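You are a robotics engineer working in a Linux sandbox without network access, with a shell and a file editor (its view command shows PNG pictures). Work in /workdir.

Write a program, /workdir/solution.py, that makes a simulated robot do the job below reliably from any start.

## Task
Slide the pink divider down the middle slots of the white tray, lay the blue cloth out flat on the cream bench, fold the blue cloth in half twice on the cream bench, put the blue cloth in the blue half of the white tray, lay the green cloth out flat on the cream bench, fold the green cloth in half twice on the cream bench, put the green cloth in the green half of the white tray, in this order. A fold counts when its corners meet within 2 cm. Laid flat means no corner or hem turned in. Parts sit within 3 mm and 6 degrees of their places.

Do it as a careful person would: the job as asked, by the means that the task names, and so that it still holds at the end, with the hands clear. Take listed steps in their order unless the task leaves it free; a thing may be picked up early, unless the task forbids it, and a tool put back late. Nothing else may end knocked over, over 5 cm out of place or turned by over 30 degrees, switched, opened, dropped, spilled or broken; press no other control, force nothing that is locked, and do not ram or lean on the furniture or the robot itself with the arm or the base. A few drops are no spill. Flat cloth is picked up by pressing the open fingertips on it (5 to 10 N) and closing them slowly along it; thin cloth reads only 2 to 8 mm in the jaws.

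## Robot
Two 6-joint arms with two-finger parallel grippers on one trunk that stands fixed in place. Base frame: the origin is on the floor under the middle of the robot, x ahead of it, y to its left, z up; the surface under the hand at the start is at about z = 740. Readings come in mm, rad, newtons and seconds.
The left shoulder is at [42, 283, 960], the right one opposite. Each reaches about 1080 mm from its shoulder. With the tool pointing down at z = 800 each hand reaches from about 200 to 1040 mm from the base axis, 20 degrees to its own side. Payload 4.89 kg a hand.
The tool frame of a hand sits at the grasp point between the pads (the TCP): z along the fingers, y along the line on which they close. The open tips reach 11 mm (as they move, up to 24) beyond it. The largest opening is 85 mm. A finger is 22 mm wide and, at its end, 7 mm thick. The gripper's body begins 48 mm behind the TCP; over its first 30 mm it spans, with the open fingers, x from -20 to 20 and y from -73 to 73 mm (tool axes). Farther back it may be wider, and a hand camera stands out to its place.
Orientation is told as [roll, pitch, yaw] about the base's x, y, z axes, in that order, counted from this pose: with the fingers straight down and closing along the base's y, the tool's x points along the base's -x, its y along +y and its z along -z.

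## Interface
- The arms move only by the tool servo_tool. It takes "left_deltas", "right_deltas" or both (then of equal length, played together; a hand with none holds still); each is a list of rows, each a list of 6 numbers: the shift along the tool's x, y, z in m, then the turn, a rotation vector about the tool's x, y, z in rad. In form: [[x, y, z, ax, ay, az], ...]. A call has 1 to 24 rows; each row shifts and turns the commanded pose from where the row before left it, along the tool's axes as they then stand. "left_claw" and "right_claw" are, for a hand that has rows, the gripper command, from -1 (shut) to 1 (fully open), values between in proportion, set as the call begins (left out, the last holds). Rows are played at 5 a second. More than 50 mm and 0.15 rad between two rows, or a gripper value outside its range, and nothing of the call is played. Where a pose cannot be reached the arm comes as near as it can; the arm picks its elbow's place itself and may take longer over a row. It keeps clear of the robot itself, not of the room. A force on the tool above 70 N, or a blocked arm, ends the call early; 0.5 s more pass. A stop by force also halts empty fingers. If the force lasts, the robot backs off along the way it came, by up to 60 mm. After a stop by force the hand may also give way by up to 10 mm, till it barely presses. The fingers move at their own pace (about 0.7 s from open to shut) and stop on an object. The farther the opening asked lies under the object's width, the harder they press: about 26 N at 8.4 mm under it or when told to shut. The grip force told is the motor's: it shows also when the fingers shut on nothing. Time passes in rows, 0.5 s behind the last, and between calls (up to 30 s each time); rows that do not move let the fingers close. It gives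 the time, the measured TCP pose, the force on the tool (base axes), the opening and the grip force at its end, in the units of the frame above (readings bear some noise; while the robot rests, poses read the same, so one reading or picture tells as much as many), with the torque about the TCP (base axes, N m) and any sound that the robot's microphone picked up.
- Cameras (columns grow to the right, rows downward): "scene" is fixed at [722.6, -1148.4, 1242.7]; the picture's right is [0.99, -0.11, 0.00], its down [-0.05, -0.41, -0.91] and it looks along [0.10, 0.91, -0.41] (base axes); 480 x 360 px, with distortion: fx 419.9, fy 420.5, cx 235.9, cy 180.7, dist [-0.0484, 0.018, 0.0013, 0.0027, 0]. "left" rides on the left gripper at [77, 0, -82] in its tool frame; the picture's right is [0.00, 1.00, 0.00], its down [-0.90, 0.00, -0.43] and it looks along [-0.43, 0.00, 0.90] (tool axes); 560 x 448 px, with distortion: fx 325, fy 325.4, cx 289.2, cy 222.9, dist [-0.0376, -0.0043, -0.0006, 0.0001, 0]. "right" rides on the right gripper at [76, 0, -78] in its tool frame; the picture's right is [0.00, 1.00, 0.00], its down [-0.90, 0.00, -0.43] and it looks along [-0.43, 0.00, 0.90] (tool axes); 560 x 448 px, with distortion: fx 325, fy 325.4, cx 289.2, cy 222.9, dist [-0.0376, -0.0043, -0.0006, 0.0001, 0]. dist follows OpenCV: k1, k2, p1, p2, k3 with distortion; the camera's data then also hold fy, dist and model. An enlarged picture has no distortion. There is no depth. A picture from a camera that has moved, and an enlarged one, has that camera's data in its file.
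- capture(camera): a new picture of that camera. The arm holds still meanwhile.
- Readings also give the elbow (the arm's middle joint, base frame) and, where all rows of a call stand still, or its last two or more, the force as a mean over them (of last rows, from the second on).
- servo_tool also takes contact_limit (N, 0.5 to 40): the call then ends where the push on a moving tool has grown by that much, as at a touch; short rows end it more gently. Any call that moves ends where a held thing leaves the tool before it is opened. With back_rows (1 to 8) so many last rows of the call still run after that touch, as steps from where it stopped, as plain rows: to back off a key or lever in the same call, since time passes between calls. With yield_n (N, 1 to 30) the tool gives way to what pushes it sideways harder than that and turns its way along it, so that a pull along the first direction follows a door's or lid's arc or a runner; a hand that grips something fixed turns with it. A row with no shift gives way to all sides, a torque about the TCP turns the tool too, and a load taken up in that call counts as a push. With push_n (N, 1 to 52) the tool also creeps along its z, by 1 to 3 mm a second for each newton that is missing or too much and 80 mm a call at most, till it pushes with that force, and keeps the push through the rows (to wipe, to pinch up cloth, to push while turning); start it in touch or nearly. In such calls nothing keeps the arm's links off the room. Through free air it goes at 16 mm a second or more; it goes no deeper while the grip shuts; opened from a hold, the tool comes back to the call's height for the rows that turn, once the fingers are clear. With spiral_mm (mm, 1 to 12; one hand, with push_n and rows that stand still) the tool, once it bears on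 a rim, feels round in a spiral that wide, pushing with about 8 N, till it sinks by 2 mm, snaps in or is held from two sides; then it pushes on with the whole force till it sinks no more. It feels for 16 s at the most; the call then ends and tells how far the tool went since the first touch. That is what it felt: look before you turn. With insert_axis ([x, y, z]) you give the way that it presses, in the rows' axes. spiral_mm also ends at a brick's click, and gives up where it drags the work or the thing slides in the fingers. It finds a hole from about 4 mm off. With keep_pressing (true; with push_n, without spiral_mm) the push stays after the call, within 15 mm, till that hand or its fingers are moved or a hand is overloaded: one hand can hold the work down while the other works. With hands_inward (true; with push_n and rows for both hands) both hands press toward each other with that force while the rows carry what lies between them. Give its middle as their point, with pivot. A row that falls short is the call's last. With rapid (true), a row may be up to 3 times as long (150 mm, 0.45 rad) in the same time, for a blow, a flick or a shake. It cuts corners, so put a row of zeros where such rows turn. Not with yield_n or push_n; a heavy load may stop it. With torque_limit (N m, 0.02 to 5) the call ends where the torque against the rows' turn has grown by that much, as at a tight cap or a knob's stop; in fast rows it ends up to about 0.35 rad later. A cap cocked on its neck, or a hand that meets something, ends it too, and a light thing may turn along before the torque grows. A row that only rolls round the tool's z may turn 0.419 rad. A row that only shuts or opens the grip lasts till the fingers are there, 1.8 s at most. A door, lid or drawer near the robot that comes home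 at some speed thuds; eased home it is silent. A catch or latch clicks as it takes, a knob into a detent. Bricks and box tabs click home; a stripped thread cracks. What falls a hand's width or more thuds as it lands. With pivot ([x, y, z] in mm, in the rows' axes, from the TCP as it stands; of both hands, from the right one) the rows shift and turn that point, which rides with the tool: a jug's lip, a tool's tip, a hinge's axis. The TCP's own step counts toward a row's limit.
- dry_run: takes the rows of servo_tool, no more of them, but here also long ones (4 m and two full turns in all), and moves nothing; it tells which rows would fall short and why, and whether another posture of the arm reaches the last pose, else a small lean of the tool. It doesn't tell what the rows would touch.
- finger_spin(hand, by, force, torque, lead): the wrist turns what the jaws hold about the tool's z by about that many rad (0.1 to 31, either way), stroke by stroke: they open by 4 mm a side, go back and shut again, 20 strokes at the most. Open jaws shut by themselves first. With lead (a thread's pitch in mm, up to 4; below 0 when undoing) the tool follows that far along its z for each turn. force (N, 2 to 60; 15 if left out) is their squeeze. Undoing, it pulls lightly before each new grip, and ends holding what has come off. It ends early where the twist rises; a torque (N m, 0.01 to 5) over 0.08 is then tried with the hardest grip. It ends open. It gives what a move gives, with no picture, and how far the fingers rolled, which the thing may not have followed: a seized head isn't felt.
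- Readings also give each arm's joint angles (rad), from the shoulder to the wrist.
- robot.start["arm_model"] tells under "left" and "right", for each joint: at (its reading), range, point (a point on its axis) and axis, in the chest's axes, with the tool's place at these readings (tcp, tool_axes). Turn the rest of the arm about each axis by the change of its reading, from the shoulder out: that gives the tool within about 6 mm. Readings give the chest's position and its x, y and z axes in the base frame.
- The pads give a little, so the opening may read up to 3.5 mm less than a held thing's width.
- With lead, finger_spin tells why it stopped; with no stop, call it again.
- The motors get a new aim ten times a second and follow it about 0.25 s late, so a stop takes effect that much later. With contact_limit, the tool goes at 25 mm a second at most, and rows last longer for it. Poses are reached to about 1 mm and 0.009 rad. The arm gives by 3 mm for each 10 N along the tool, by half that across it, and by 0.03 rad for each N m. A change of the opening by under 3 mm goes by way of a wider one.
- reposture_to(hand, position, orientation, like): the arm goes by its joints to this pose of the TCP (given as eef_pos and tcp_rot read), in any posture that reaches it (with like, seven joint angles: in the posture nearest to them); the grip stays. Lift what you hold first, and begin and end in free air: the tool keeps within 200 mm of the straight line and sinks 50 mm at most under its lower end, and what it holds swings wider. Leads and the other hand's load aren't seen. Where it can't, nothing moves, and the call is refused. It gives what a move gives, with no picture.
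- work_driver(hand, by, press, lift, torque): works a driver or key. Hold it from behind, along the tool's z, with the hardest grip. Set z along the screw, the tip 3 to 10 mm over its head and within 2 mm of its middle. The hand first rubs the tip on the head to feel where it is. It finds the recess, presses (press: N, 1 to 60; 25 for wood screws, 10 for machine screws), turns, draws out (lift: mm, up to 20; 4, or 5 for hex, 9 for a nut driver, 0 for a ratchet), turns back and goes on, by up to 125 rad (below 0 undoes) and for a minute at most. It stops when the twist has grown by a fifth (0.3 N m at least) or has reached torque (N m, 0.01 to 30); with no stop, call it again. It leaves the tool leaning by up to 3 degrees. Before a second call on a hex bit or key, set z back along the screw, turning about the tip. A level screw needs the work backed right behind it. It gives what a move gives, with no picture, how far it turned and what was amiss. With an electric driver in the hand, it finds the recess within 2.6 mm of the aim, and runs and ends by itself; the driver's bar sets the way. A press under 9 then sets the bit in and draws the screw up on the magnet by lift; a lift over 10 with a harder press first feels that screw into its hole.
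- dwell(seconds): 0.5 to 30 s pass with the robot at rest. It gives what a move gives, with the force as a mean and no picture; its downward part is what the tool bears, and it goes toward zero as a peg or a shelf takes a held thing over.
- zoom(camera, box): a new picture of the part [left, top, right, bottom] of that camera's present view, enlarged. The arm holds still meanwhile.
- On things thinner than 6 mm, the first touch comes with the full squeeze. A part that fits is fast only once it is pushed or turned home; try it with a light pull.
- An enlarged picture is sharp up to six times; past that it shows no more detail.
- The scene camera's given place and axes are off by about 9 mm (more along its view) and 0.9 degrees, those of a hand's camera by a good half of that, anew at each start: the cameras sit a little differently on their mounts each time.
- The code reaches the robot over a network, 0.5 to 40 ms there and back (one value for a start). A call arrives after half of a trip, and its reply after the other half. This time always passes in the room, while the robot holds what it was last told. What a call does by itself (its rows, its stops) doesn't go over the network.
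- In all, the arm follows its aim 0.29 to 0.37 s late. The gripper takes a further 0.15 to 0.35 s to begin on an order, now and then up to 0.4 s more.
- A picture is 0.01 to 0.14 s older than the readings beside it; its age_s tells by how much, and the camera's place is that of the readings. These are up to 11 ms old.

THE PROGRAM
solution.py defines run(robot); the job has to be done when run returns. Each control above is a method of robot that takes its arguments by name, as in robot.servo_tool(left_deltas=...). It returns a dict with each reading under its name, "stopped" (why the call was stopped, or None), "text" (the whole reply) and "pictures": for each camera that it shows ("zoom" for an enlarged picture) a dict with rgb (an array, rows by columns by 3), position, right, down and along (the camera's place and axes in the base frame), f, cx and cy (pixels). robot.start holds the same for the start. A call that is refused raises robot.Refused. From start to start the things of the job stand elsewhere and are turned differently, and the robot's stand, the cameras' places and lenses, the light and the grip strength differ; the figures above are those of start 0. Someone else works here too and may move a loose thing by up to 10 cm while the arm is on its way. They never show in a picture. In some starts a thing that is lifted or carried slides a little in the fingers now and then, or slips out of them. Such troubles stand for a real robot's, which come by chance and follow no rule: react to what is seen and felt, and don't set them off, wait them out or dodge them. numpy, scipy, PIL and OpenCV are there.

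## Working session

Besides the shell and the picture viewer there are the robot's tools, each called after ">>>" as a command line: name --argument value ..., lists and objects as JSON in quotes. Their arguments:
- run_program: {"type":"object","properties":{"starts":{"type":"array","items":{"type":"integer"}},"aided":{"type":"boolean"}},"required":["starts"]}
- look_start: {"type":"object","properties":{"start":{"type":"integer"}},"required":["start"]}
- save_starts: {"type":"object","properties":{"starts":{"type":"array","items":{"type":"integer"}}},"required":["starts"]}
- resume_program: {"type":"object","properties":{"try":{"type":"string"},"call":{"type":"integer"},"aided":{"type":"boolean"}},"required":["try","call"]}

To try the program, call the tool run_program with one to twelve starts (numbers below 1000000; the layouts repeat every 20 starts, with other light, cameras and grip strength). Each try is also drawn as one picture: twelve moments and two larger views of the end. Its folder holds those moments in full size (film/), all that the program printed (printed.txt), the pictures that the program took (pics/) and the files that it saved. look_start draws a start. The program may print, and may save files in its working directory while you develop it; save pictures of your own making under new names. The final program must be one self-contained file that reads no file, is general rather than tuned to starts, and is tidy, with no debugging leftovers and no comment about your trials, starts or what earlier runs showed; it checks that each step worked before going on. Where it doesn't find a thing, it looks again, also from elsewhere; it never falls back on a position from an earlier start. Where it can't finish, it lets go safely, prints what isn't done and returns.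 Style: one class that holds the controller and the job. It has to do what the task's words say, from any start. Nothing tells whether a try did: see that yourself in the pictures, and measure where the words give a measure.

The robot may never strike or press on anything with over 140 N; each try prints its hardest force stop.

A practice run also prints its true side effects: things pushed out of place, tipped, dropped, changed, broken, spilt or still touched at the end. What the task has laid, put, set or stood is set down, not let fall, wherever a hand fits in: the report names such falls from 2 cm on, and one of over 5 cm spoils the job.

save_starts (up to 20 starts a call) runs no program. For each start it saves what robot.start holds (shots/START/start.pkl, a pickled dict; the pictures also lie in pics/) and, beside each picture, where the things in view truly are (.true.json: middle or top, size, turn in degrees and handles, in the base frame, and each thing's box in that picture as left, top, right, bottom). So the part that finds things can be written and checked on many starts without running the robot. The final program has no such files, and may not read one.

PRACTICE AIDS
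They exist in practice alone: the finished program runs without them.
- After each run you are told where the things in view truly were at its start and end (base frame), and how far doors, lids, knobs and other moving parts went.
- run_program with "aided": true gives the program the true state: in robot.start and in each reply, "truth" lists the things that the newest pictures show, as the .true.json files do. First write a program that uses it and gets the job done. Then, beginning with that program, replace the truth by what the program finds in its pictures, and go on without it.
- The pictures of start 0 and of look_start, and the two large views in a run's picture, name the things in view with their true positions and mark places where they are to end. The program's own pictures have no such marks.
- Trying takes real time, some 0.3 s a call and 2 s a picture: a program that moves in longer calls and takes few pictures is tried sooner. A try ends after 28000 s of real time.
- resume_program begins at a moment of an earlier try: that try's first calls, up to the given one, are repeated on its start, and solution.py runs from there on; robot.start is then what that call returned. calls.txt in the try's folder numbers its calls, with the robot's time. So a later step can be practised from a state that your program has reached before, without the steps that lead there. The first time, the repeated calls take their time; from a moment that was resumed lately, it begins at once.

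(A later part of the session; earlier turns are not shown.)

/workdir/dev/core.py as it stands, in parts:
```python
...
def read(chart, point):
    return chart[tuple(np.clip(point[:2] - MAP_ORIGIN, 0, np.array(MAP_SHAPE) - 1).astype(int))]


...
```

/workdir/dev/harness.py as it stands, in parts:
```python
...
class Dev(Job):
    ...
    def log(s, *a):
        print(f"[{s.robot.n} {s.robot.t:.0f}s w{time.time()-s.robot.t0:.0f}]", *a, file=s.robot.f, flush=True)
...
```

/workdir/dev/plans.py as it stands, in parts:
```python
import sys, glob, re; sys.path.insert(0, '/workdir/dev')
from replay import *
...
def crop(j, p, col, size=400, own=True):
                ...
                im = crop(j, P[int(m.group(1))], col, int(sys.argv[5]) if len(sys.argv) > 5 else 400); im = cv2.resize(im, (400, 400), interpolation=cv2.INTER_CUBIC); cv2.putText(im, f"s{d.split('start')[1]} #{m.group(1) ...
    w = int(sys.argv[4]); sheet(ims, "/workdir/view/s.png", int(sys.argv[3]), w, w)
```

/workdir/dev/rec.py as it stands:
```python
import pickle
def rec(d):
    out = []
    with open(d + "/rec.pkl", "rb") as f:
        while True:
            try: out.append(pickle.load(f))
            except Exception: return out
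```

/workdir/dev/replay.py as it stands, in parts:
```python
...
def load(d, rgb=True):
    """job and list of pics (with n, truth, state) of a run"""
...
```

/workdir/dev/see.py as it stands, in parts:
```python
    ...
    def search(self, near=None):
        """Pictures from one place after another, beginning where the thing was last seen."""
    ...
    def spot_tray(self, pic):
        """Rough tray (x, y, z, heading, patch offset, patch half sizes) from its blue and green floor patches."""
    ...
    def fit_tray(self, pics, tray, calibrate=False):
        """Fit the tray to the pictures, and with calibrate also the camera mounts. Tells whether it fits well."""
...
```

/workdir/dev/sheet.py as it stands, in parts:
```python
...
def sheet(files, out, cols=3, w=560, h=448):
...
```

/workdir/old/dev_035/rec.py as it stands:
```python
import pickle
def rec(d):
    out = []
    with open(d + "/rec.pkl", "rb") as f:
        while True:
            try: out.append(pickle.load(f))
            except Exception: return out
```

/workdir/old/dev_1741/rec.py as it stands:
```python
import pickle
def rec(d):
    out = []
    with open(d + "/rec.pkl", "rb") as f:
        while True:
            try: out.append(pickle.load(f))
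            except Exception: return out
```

View /workdir/runs/035_start6/film.png

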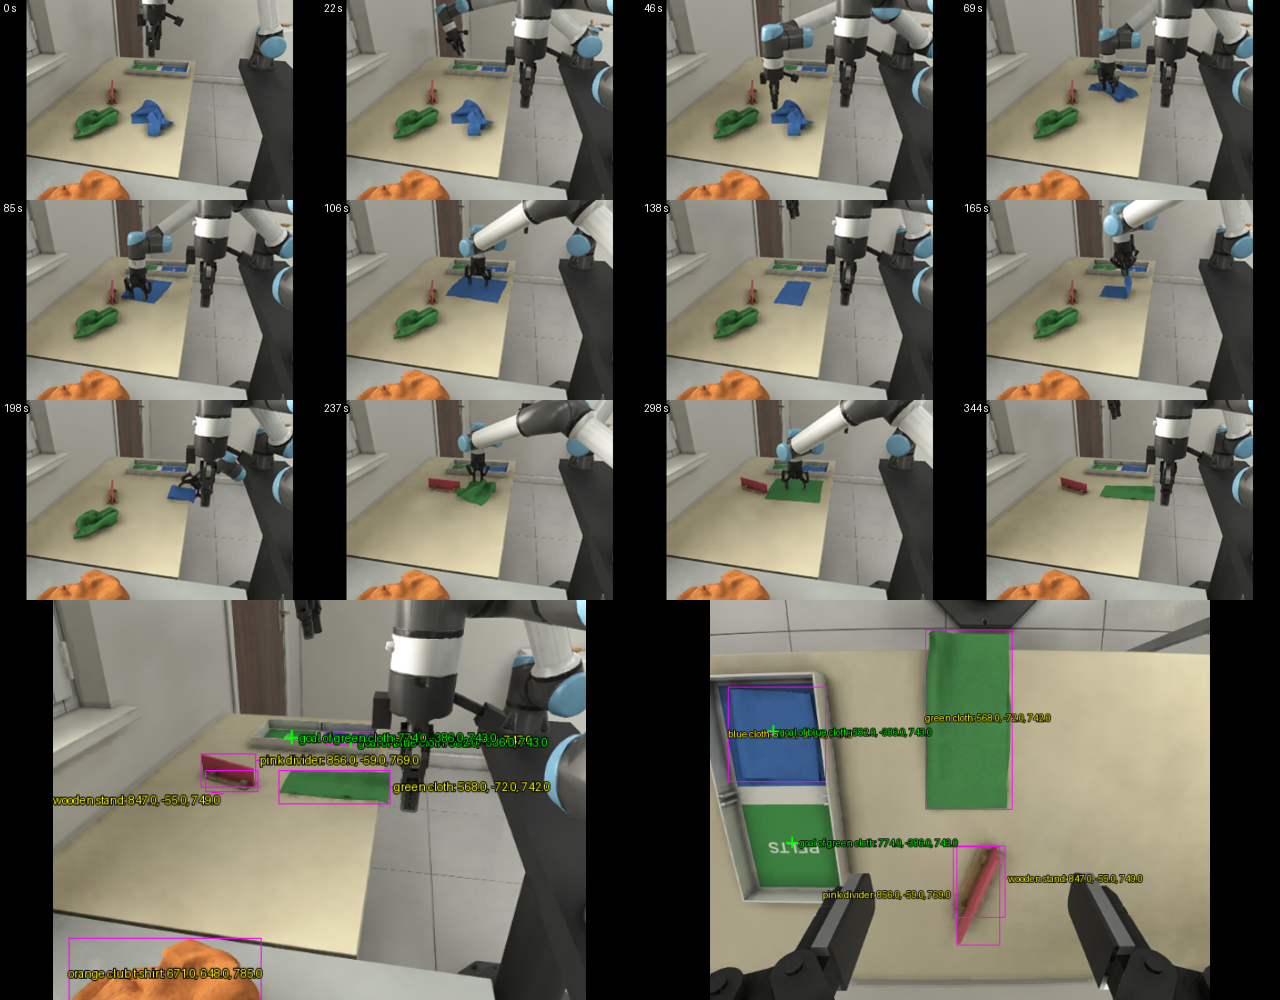

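```bash
cd /workdir; cat > dev/stat.py <<'E'
import sys, glob, re, numpy as np
np.set_printoptions(precision=1, suppress=True, linewidth=200)
R = {"L": [], "R": [], "2": []}; Q = {1: [], 2: []}
for d in sorted(glob.glob(f"/workdir/runs/{sys.argv[1]}_*"), key=lambda d: int(d.split("start")[1])):
    L = open(d + "/log.txt").read().split("\n")
    C = lambda l: np.array(eval(re.search(r"\[\[.*\]\]", l).group(0)), float)
    for i, l in enumerate(L):
        if "] laid l:" in l and i + 4 < len(L) and "TRUE" in L[i + 2]:
            a, b = C(L[i + 1]), C(L[i + 2]); n = int(re.search(r"\*m(\d)", L[i + 4]).group(1))
            o = np.argsort(a[:, 2]); top, base = o[2:], o[:2]
            q = [float(x) for x in re.findall(r"[0-9.]+", L[i + 3].split("quad")[1])]; Q[n].append(sorted(q[:4]) + [abs(q[4] - q[5])] + q[6:])
            if n == 1:
                top, base = (x[np.argsort(-a[x, 1])] for x in (top, base))
                R["L"].append(b[top[0]] - b[base[0]]); R["R"].append((b[top[1]] - b[base[1]]) * [1, -1, 1])
                if max(np.linalg.norm(R[k][-1]) for k in "LR") > 11: print(d[-7:], L[i + 2][:5], 1, R["L"][-1], R["R"][-1], np.array(Q[n][-1]))
            else:
                R["2"].append(b[top].mean(0) - b[base].mean(0))
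                if np.linalg.norm(b[:, None] - b, axis=2).max() > 11: print(d[-7:], L[i + 2][:5], 2, a.tolist(), b.tolist(), np.array(Q[n][-1]))
for k, v in R.items(): print(k, np.median(v, 0), np.std(v, 0))
for k, v in Q.items(): print(k, np.min(v, 0), np.max(v, 0))
E
mv dev/stat.py dev/fstat.py; python3 dev/fstat.py 035
```

```text
_start1 [123  2 [[710.0, 40.0, 741.0], [687.0, 33.0, 772.0], [688.0, 32.0, 772.0], [703.0, 39.0, 742.0]] [[710.0, 40.0, 741.0], [698.0, 32.0, 758.0], [702.0, 34.0, 743.0], [703.0, 39.0, 742.0]] [134.8 134.9 136.3 137.9  13.8   5.3 136. ]
_start1 [211  1 [-1. -8.  1.] [ 8. -8.  3.] [133.1 137.7 265.3 278.1   3.2   7.1 192. ]
_start2 [83 1 1 [ 3. -5.  0.] [ -1. -11.  15.] [133.9 136.1 267.8 276.    0.5   3.1 192. ]
_start3 [212  2 [[708.0, 61.0, 741.0], [689.0, 59.0, 772.0], [679.0, 65.0, 756.0], [703.0, 59.0, 742.0]] [[708.0, 61.0, 741.0], [699.0, 59.0, 742.0], [686.0, 65.0, 742.0], [703.0, 59.0, 742.0]] [131.4 131.8 133.8 146.   14.4   4.3 135. ]
_start7 [83 1 1 [2. 1. 1.] [-3. -6. 12.] [133.9 135.1 269.  277.6   0.4   3.9 192. ]
start11 [85 1 1 [ 7. -4.  0.] [ 0. -8. 15.] [132.5 135.7 264.8 272.8   3.4   3.2 190. ]
L [ 4. -3.  0.] [2.4 2.2 0.7]
R [ 0.5 -6.   1. ] [3.6 3.6 4.5]
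2 [-1.5 -1.5  2.5] [3.5 2.1 1.6]
1 [124.4 134.7 263.5 272.8   0.4   2.  189. ] [135.3 140.2 271.3 278.3   6.3   7.1 192. ]
2 [122.2 131.2 133.8 137.8   1.2   2.  134. ] [136.  137.  138.3 146.   14.4   5.3 138. ]
```

```bash
cd /workdir; cat > dev/t10.py <<'E'
import sys, glob, re; sys.path.insert(0, '/workdir/dev')
from plans import *
ims = []
for k in (1, 3, 5, 7):
    d = f"/workdir/runs/035_start{k}"
    j, pics = load(d); P = {p["n"]: p for p in pics}; col = "blue"
    for l in open(d + "/log.txt"):
        if "*green" in l: col = "green"
        m = re.match(r"\[(\d+) .*\*(m2 \d+)", l)
        if m and int(m.group(1)) in P:
            im = crop(j, P[int(m.group(1))], col, 210); im = cv2.resize(im, (400, 400), interpolation=cv2.INTER_CUBIC); cv2.putText(im, f"s{k} #{m.group(1)} {m.group(2)}", (3, 24), 0, 0.8, (0, 255, 255), 2); ims.append(im)
sheet(ims, "/workdir/view/s.png", 4, 330, 330)
E
python3 dev/t10.py
```

```text
(no output)
```

View /workdir/view/s.png

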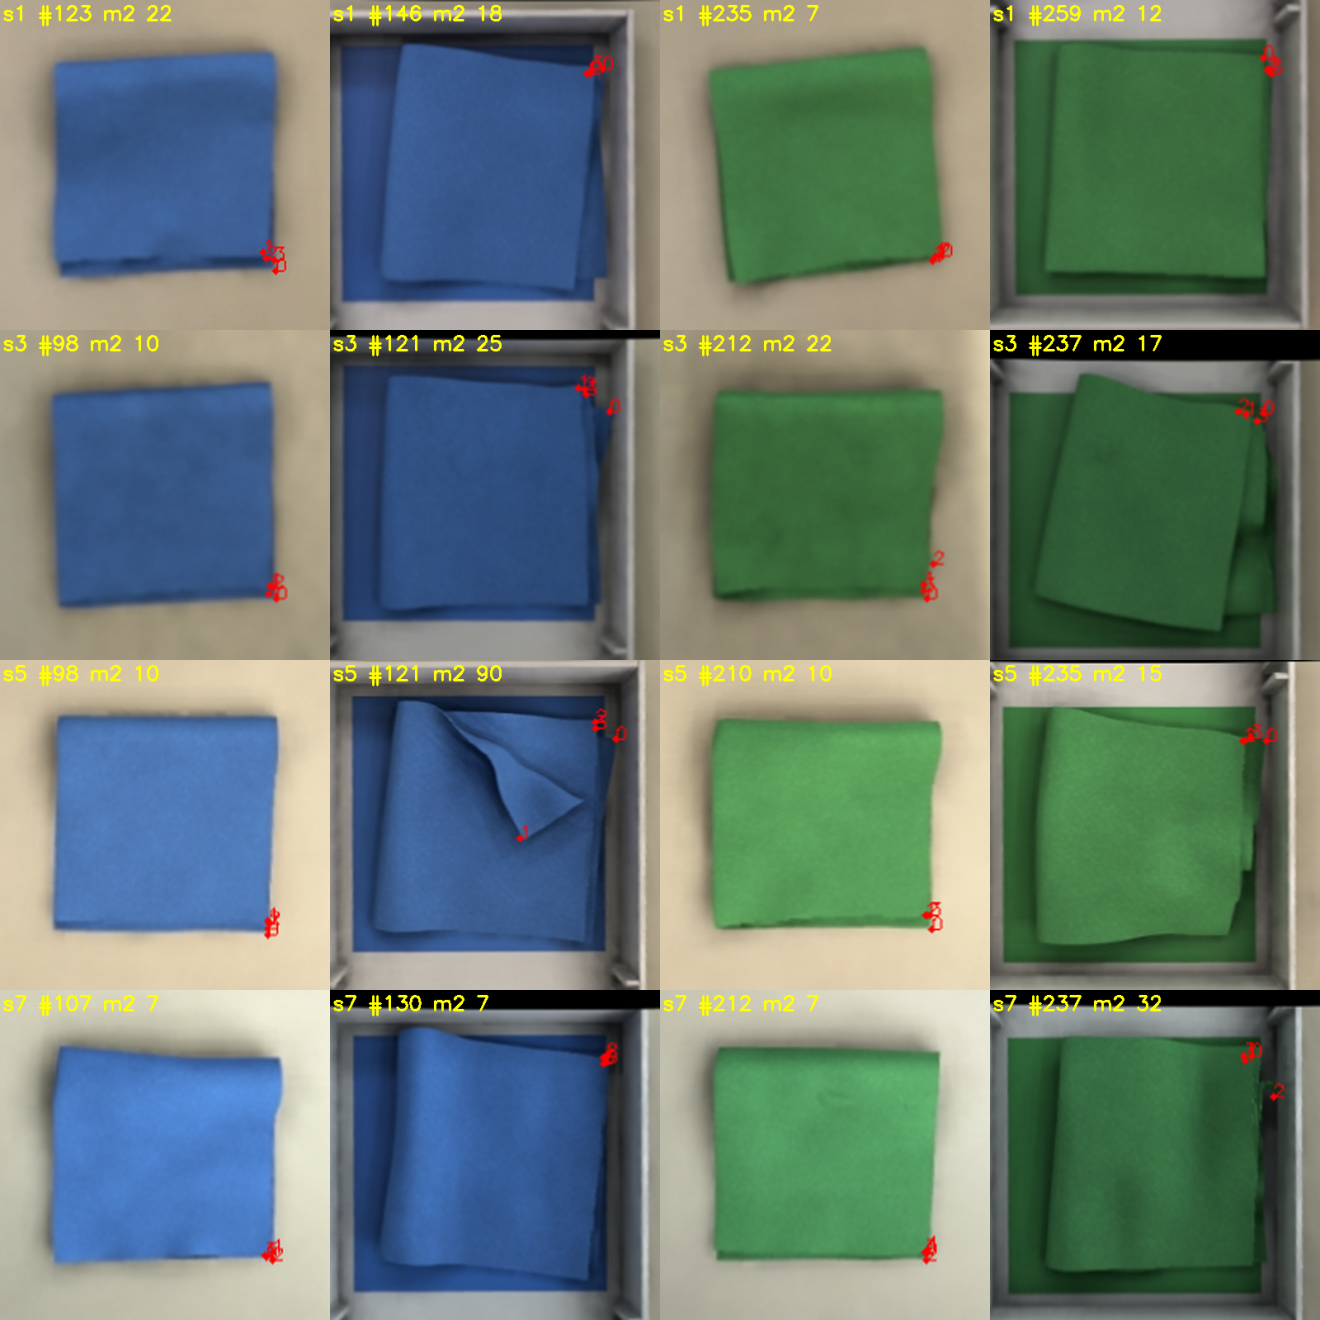

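```bash
cd /workdir; ls runs | grep -E "start(1[0-2][0-9]|21|30|18)$" | tr '\n' ' '; python3 - <<'E'
import sys, glob; sys.path.insert(0,'dev')
from rec import rec
import numpy as np
from scipy.spatial.transform import Rotation
np.set_printoptions(precision=0, suppress=True, linewidth=200)
for d in sorted(glob.glob('runs/*_start1[0-2][0-9]')):
    try: L=open(d+'/log.txt').read()
    except: continue
    print(d, [l.split('] ',1)[1][:70] for l in L.split('\n') if 'in hand' in l or 'CRASH' in l])
d=glob.glob('runs/*_start119')[0]
for n,name,kw,r,p in rec(d):
    if 19<=n<=33 and name=='servo_tool':
        t=[t for t in r.get('truth') or [] if t['name']=='pink divider']
        print(n,r['time_s'],np.array(r['right_eef_pos']),r['right_gripper_width'],(r['stopped'] or '')[:40],t and {k:v for k,v in t[0].items() if k in('centre','yaw')})
E
```

```text
004_start21 004_start30 005_start18 007_start18 008_start18 009_start18 021_start101 021_start102 021_start108 021_start110 021_start114 021_start117 021_start119 021_start123 runs/021_start101 ['in hand [-0.7 -0.  -0.5] [-0.  -0.2  0. ] 0.26203852792970395 [ 600.2 ', 'in hand [-0.7 -0.  -2.9] [-0.  -0.9  0. ] 0.2959293226173303 [ 602.7 -', 'in hand [-0.7 -0.  -1.7] [-0.  -0.6  0. ] 0.20200339865689898 [ 600.  ', 'in hand [-0.6 -0.  -3.1] [-0.  -1.4  0. ] 0.23959755395290916 [ 601.5 ', 'in hand [-0.4 -0.  -2.2] [-0.  -1.1  0. ] 0.23329727000734923 [ 600.8 ']
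runs/021_start102 ['in hand [-0.5  0.  -1.4] [-0.   0.5  0. ] 0.31390461796837243 [ 603.2 ', 'in hand [-0.3 -0.  -2.4] [-0.  -0.6  0. ] 0.26234476705383725 [ 598.1 ']
runs/021_start108 ['in hand [ 0.5  0.  -0.5] [-0.  -0.1  0. ] 0.26488929693027075 [ 598.7 ', 'in hand [-0.6 -0.  -1.5] [-0.  -0.6  0. ] 0.2572316652129596 [ 601.9 -', 'in hand [-0.2 -0.  -1.8] [-0.  -0.8  0. ] 0.24568235346267353 [ 599.7 ', 'in hand [-0.7 -0.  -1.4] [-0.  -0.7  0. ] 0.22282683591707553 [ 602.4 ', 'in hand [ 0.  -0.  -2.4] [-0. -1. -0.] 0.19278834501116315 [ 599.7 -17', 'in hand [-0.8  0.  -1.9] [-0.   0.2  0. ] 0.22817744920884975 [ 602.1 ', "CRASH insert_divider:534 < main:585 < run:580 RuntimeError('the divide"]
runs/021_start110 ['in hand [ 0.1 -0.  -1.9] [-0.  -0.6  0. ] 0.22646629673478746 [ 597.7 ']
runs/021_start114 ['in hand [-0.   0.  -1.6] [-0.  -0.7  0. ] 0.2140899614265379 [ 600.2 -']
runs/021_start117 ['in hand [-0.5 -0.  -0.8] [-0.  -0.6  0. ] 0.22867813841454554 [ 600.4 ', 'in hand [-0.5 -0.  -2. ] [-0.  -0.6  0. ] 0.2271609688352565 [ 598.7 -', 'CRASH find_tray:378 < slide_in:498 < insert_divider:527 < main:585 < r']
runs/021_start119 ["CRASH insert_divider:534 < main:585 < run:580 RuntimeError('the divide"]
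runs/021_start123 ['in hand [ 6.3  0.  20.4] [-0.   4.2  0. ] 0.2557888721209114 [ 599.4 -']
19 33.7 [ 892. -143.  926.] 85.4  {'centre': [870.0, -97.0, 769.0], 'yaw': -83.0}
21 37.3 [868. -99. 841.] 50.1  {'centre': [870.0, -97.0, 769.0], 'yaw': -83.0}
23 39.8 [869. -99. 797.] 50.1  {'centre': [870.0, -97.0, 769.0], 'yaw': -83.0}
24 41.5 [869. -99. 796.] 7.7  {'centre': [869.0, -98.0, 769.0], 'yaw': -83.0}
25 42.9 [868. -98. 842.] 7.7  {'centre': [869.0, -96.0, 814.0], 'yaw': -83.0}
26 44.9 [ 703. -144.  872.] 0.0 stopped in row 8 (right hand): the held  {'centre': [787.0, -114.0, 744.0], 'yaw': -98.0}
27 46.6 [ 707. -141.  874.] 39.9  {'centre': [787.0, -114.0, 744.0], 'yaw': -98.0}
28 47.7 [ 706. -141.  924.] 39.9  {'centre': [787.0, -114.0, 744.0], 'yaw': -98.0}
29 49.9 [ 678. -327.  949.] 84.7  {'centre': [787.0, -114.0, 744.0], 'yaw': -98.0}
31 53.3 [ 742. -383. 1117.] 84.7  {'centre': [787.0, -114.0, 744.0], 'yaw': -98.0}
33 55.7 [ 729. -178.  936.] 84.7  {'centre': [787.0, -114.0, 744.0], 'yaw': -98.0}
```

```bash
cd /workdir; for k in 101 108 110 123; do grep -h "] divider" runs/021_start$k/log.txt | tail -n +2 | cut -c1-110; done; echo; cut -c1-170 runs/021_start117/log.txt | tail -22
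```

```text
[44 70s w135] divider [ 681.1 -385.4  766. ] 90.20125657884019 [-1.  -5.4 57. ] 0.30862874544751095 0.33033904
[68 107s w208] divider [ 685.8 -384.1  766.7] 90.47856121748957 [-0.9 -4.6 57.1] 0.3748997241492338 0.39936369
[92 144s w275] divider [ 688.6 -384.3  765.9] 90.5908307802504 [-1.5 -6.  57. ] 0.4021714799395495 0.414216637
[116 181s w346] divider [ 691.  -383.2  766.5] 90.71112631331577 [-1.2 -5.3 57. ] 0.4181955183721726 0.4355997
[140 218s w416] divider [ 693.1 -380.9  766.8] 90.86109734531367 [-1.  -4.3 57.1] 0.5686392168161198 0.5724450
[44 70s w124] divider [ 679.1 -385.   766.8] 90.11571645042555 [-0.7 -5.3 57.1] 0.3888248002999066 0.391685925
[68 106s w189] divider [ 680.7 -383.7  766.6] 90.29651745945895 [-1.  -4.9 57.1] 0.5666166663790193 0.57727340
[92 142s w257] divider [ 684.2 -384.5  766.8] 90.43602970197205 [-0.9 -4.7 57.1] 0.38595280624396633 0.3971547
[116 179s w324] divider [ 687.  -385.   766.3] 90.54779544763598 [-1.  -5.  57.1] 0.46048741565441276 0.473781
[140 215s w381] divider [ 687.5 -381.9  766.8] 90.4494768866155 [-0.2 -4.5 57.1] 0.40673216050527117 0.4205442
[44 70s w125] divider [ 679.7 -384.4  767.3] 90.00269798964531 [-0.4 -3.8 57.2] 0.31873472204035647 0.31395309
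[44 72s w133] divider [ 679.4 -383.8  767.9] 90.12309974357929 [-0.2 -4.3 57.1] 0.3853125890104252 0.380339088

[14 26s w45] [ 678.32 -386.24  743.05    0.18   96.64   80.5    79.53]
[20 34s w61] divider [871.   -8.6 767.9] 59.86859380701411 [-0.9 -0.1 57.3] 0.32571161743832056 0.3180677170259756
[22 37s w68] moved [ 0.  1. -0.] 0.2882555660128847
[28 50s w90] in hand [-0.5 -0.  -0.8] [-0.  -0.6  0. ] 0.22867813841454554 [ 600.4 -171.6  870.4] {'name': 'pink divider', 'centre': [600.0, -172.0, 871.0], 'size': [178.
[30 52s w99] tray [ 6784.5 -3855.1  7430.5     1.7   966.4   805.    795.3]
[32 55s w103] step r:[ 677.9 -384.4  803.2] F[ 0.3 -0.8 -0.5] w7.8 g38.6 
[32 55s w103] [-0.5 -0.1  0.3] [-0.  -0.  -0.2]
[33 56s w106] step r:[ 678.  -382.7  795.5] F[ 0.5 -1.9 -1.2] w7.8 g39.0 
[33 56s w106] [-0.5  0.4  0.3] [-0.1 -0.   0.2]
[34 58s w109] step r:[ 680.7 -383.5  771.3] F[-0.1 -0.4  1.9] w7.8 g38.9 stopped in row 1 (right hand): the force on the tool changed by as much as was asked; the 
[34 58s w109] [2.3 0.6 4.1] [-0.2 -0.1  0.1]
[44 72s w132] divider [ 683.1 -384.   766.7] 90.41080512589411 [-1.2 -5.5 57. ] 0.45214017262727424 0.43263595657953147
[46 76s w139] moved [0.1 0.7 0. ] 0.4242611157610122
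[52 87s w162] in hand [-0.5 -0.  -2. ] [-0.  -0.6  0. ] 0.2271609688352565 [ 598.7 -170.4  873.9] {'name': 'pink divider', 'centre': [598.0, -171.0, 874.0], 'size': [178.
[60 97s w188] CRASH find_tray:378 < slide_in:498 < insert_divider:527 < main:585 < run:580 RuntimeError('the tray was lost from sight')
```

```bash
cd /workdir; cat > dev/t10.py <<'E'
import sys, glob, re; sys.path.insert(0, '/workdir/dev')
from plans import *
j, pics = load("/workdir/runs/021_start117"); t0 = j.tray.copy(); ims = []
for p in pics:
    if p["n"] >= 30 and p["hand"] == "right":
        ok = j.fit_tray([p], j.tray); print(p["n"], ok, j.dbg, j.tray[:4], j.spot_tray(p), p["truth"]["white cloth tray"]["centre"])
        if p["n"] > 52 or p["n"] == 30: ims.append(p["file"])
sheet(ims[:4], "/workdir/view/s.png", 4, 400, 320)
E
python3 dev/t10.py
```

```text
30 True (49, np.float64(0.19446195742575176)) [ 678.4 -385.5  743.     0.2] [ 680.  -386.   743.5    0.    97.    80.    80. ] [678.0, -386.0, 758.0]
38 True (120, np.float64(0.15903151244546684)) [ 680.8 -383.5  743.     0.4] [ 681.  -383.5  743.5   -0.    97.    80.    80. ] [680.0, -383.0, 758.0]
40 True (101, np.float64(0.11313879315741775)) [ 680.2 -384.   743.     0.3] [ 684.5 -384.   743.5    0.    97.    80.    80. ] [680.0, -383.0, 758.0]
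42 True (66, np.float64(0.18230516069116057)) [ 681.1 -383.7  743.     0.3] None [680.0, -383.0, 758.0]
44 True (89, np.float64(0.09960624600762795)) [ 680.4 -383.5  743.     0.3] None [680.0, -383.0, 758.0]
46 True (48, np.float64(0.19894705739856441)) [ 680.7 -383.2  743.     0.3] None [680.0, -383.0, 758.0]
54 False (3, np.float64(0.04523506955750545)) [ 680.7 -383.2  743.     0.3] None [645.0, -156.0, 758.0]
56 False (2, np.float64(4.08815653904146e-07)) [ 680.7 -383.2  743.     0.3] None [645.0, -156.0, 758.0]
58 False (2, np.float64(1.8557054642202864e-06)) [ 680.7 -383.2  743.     0.3] None [645.0, -156.0, 758.0]
60 False (2, np.float64(1.1634037232640532e-05)) [ 680.7 -383.2  743.     0.3] None [645.0, -156.0, 758.0]
```

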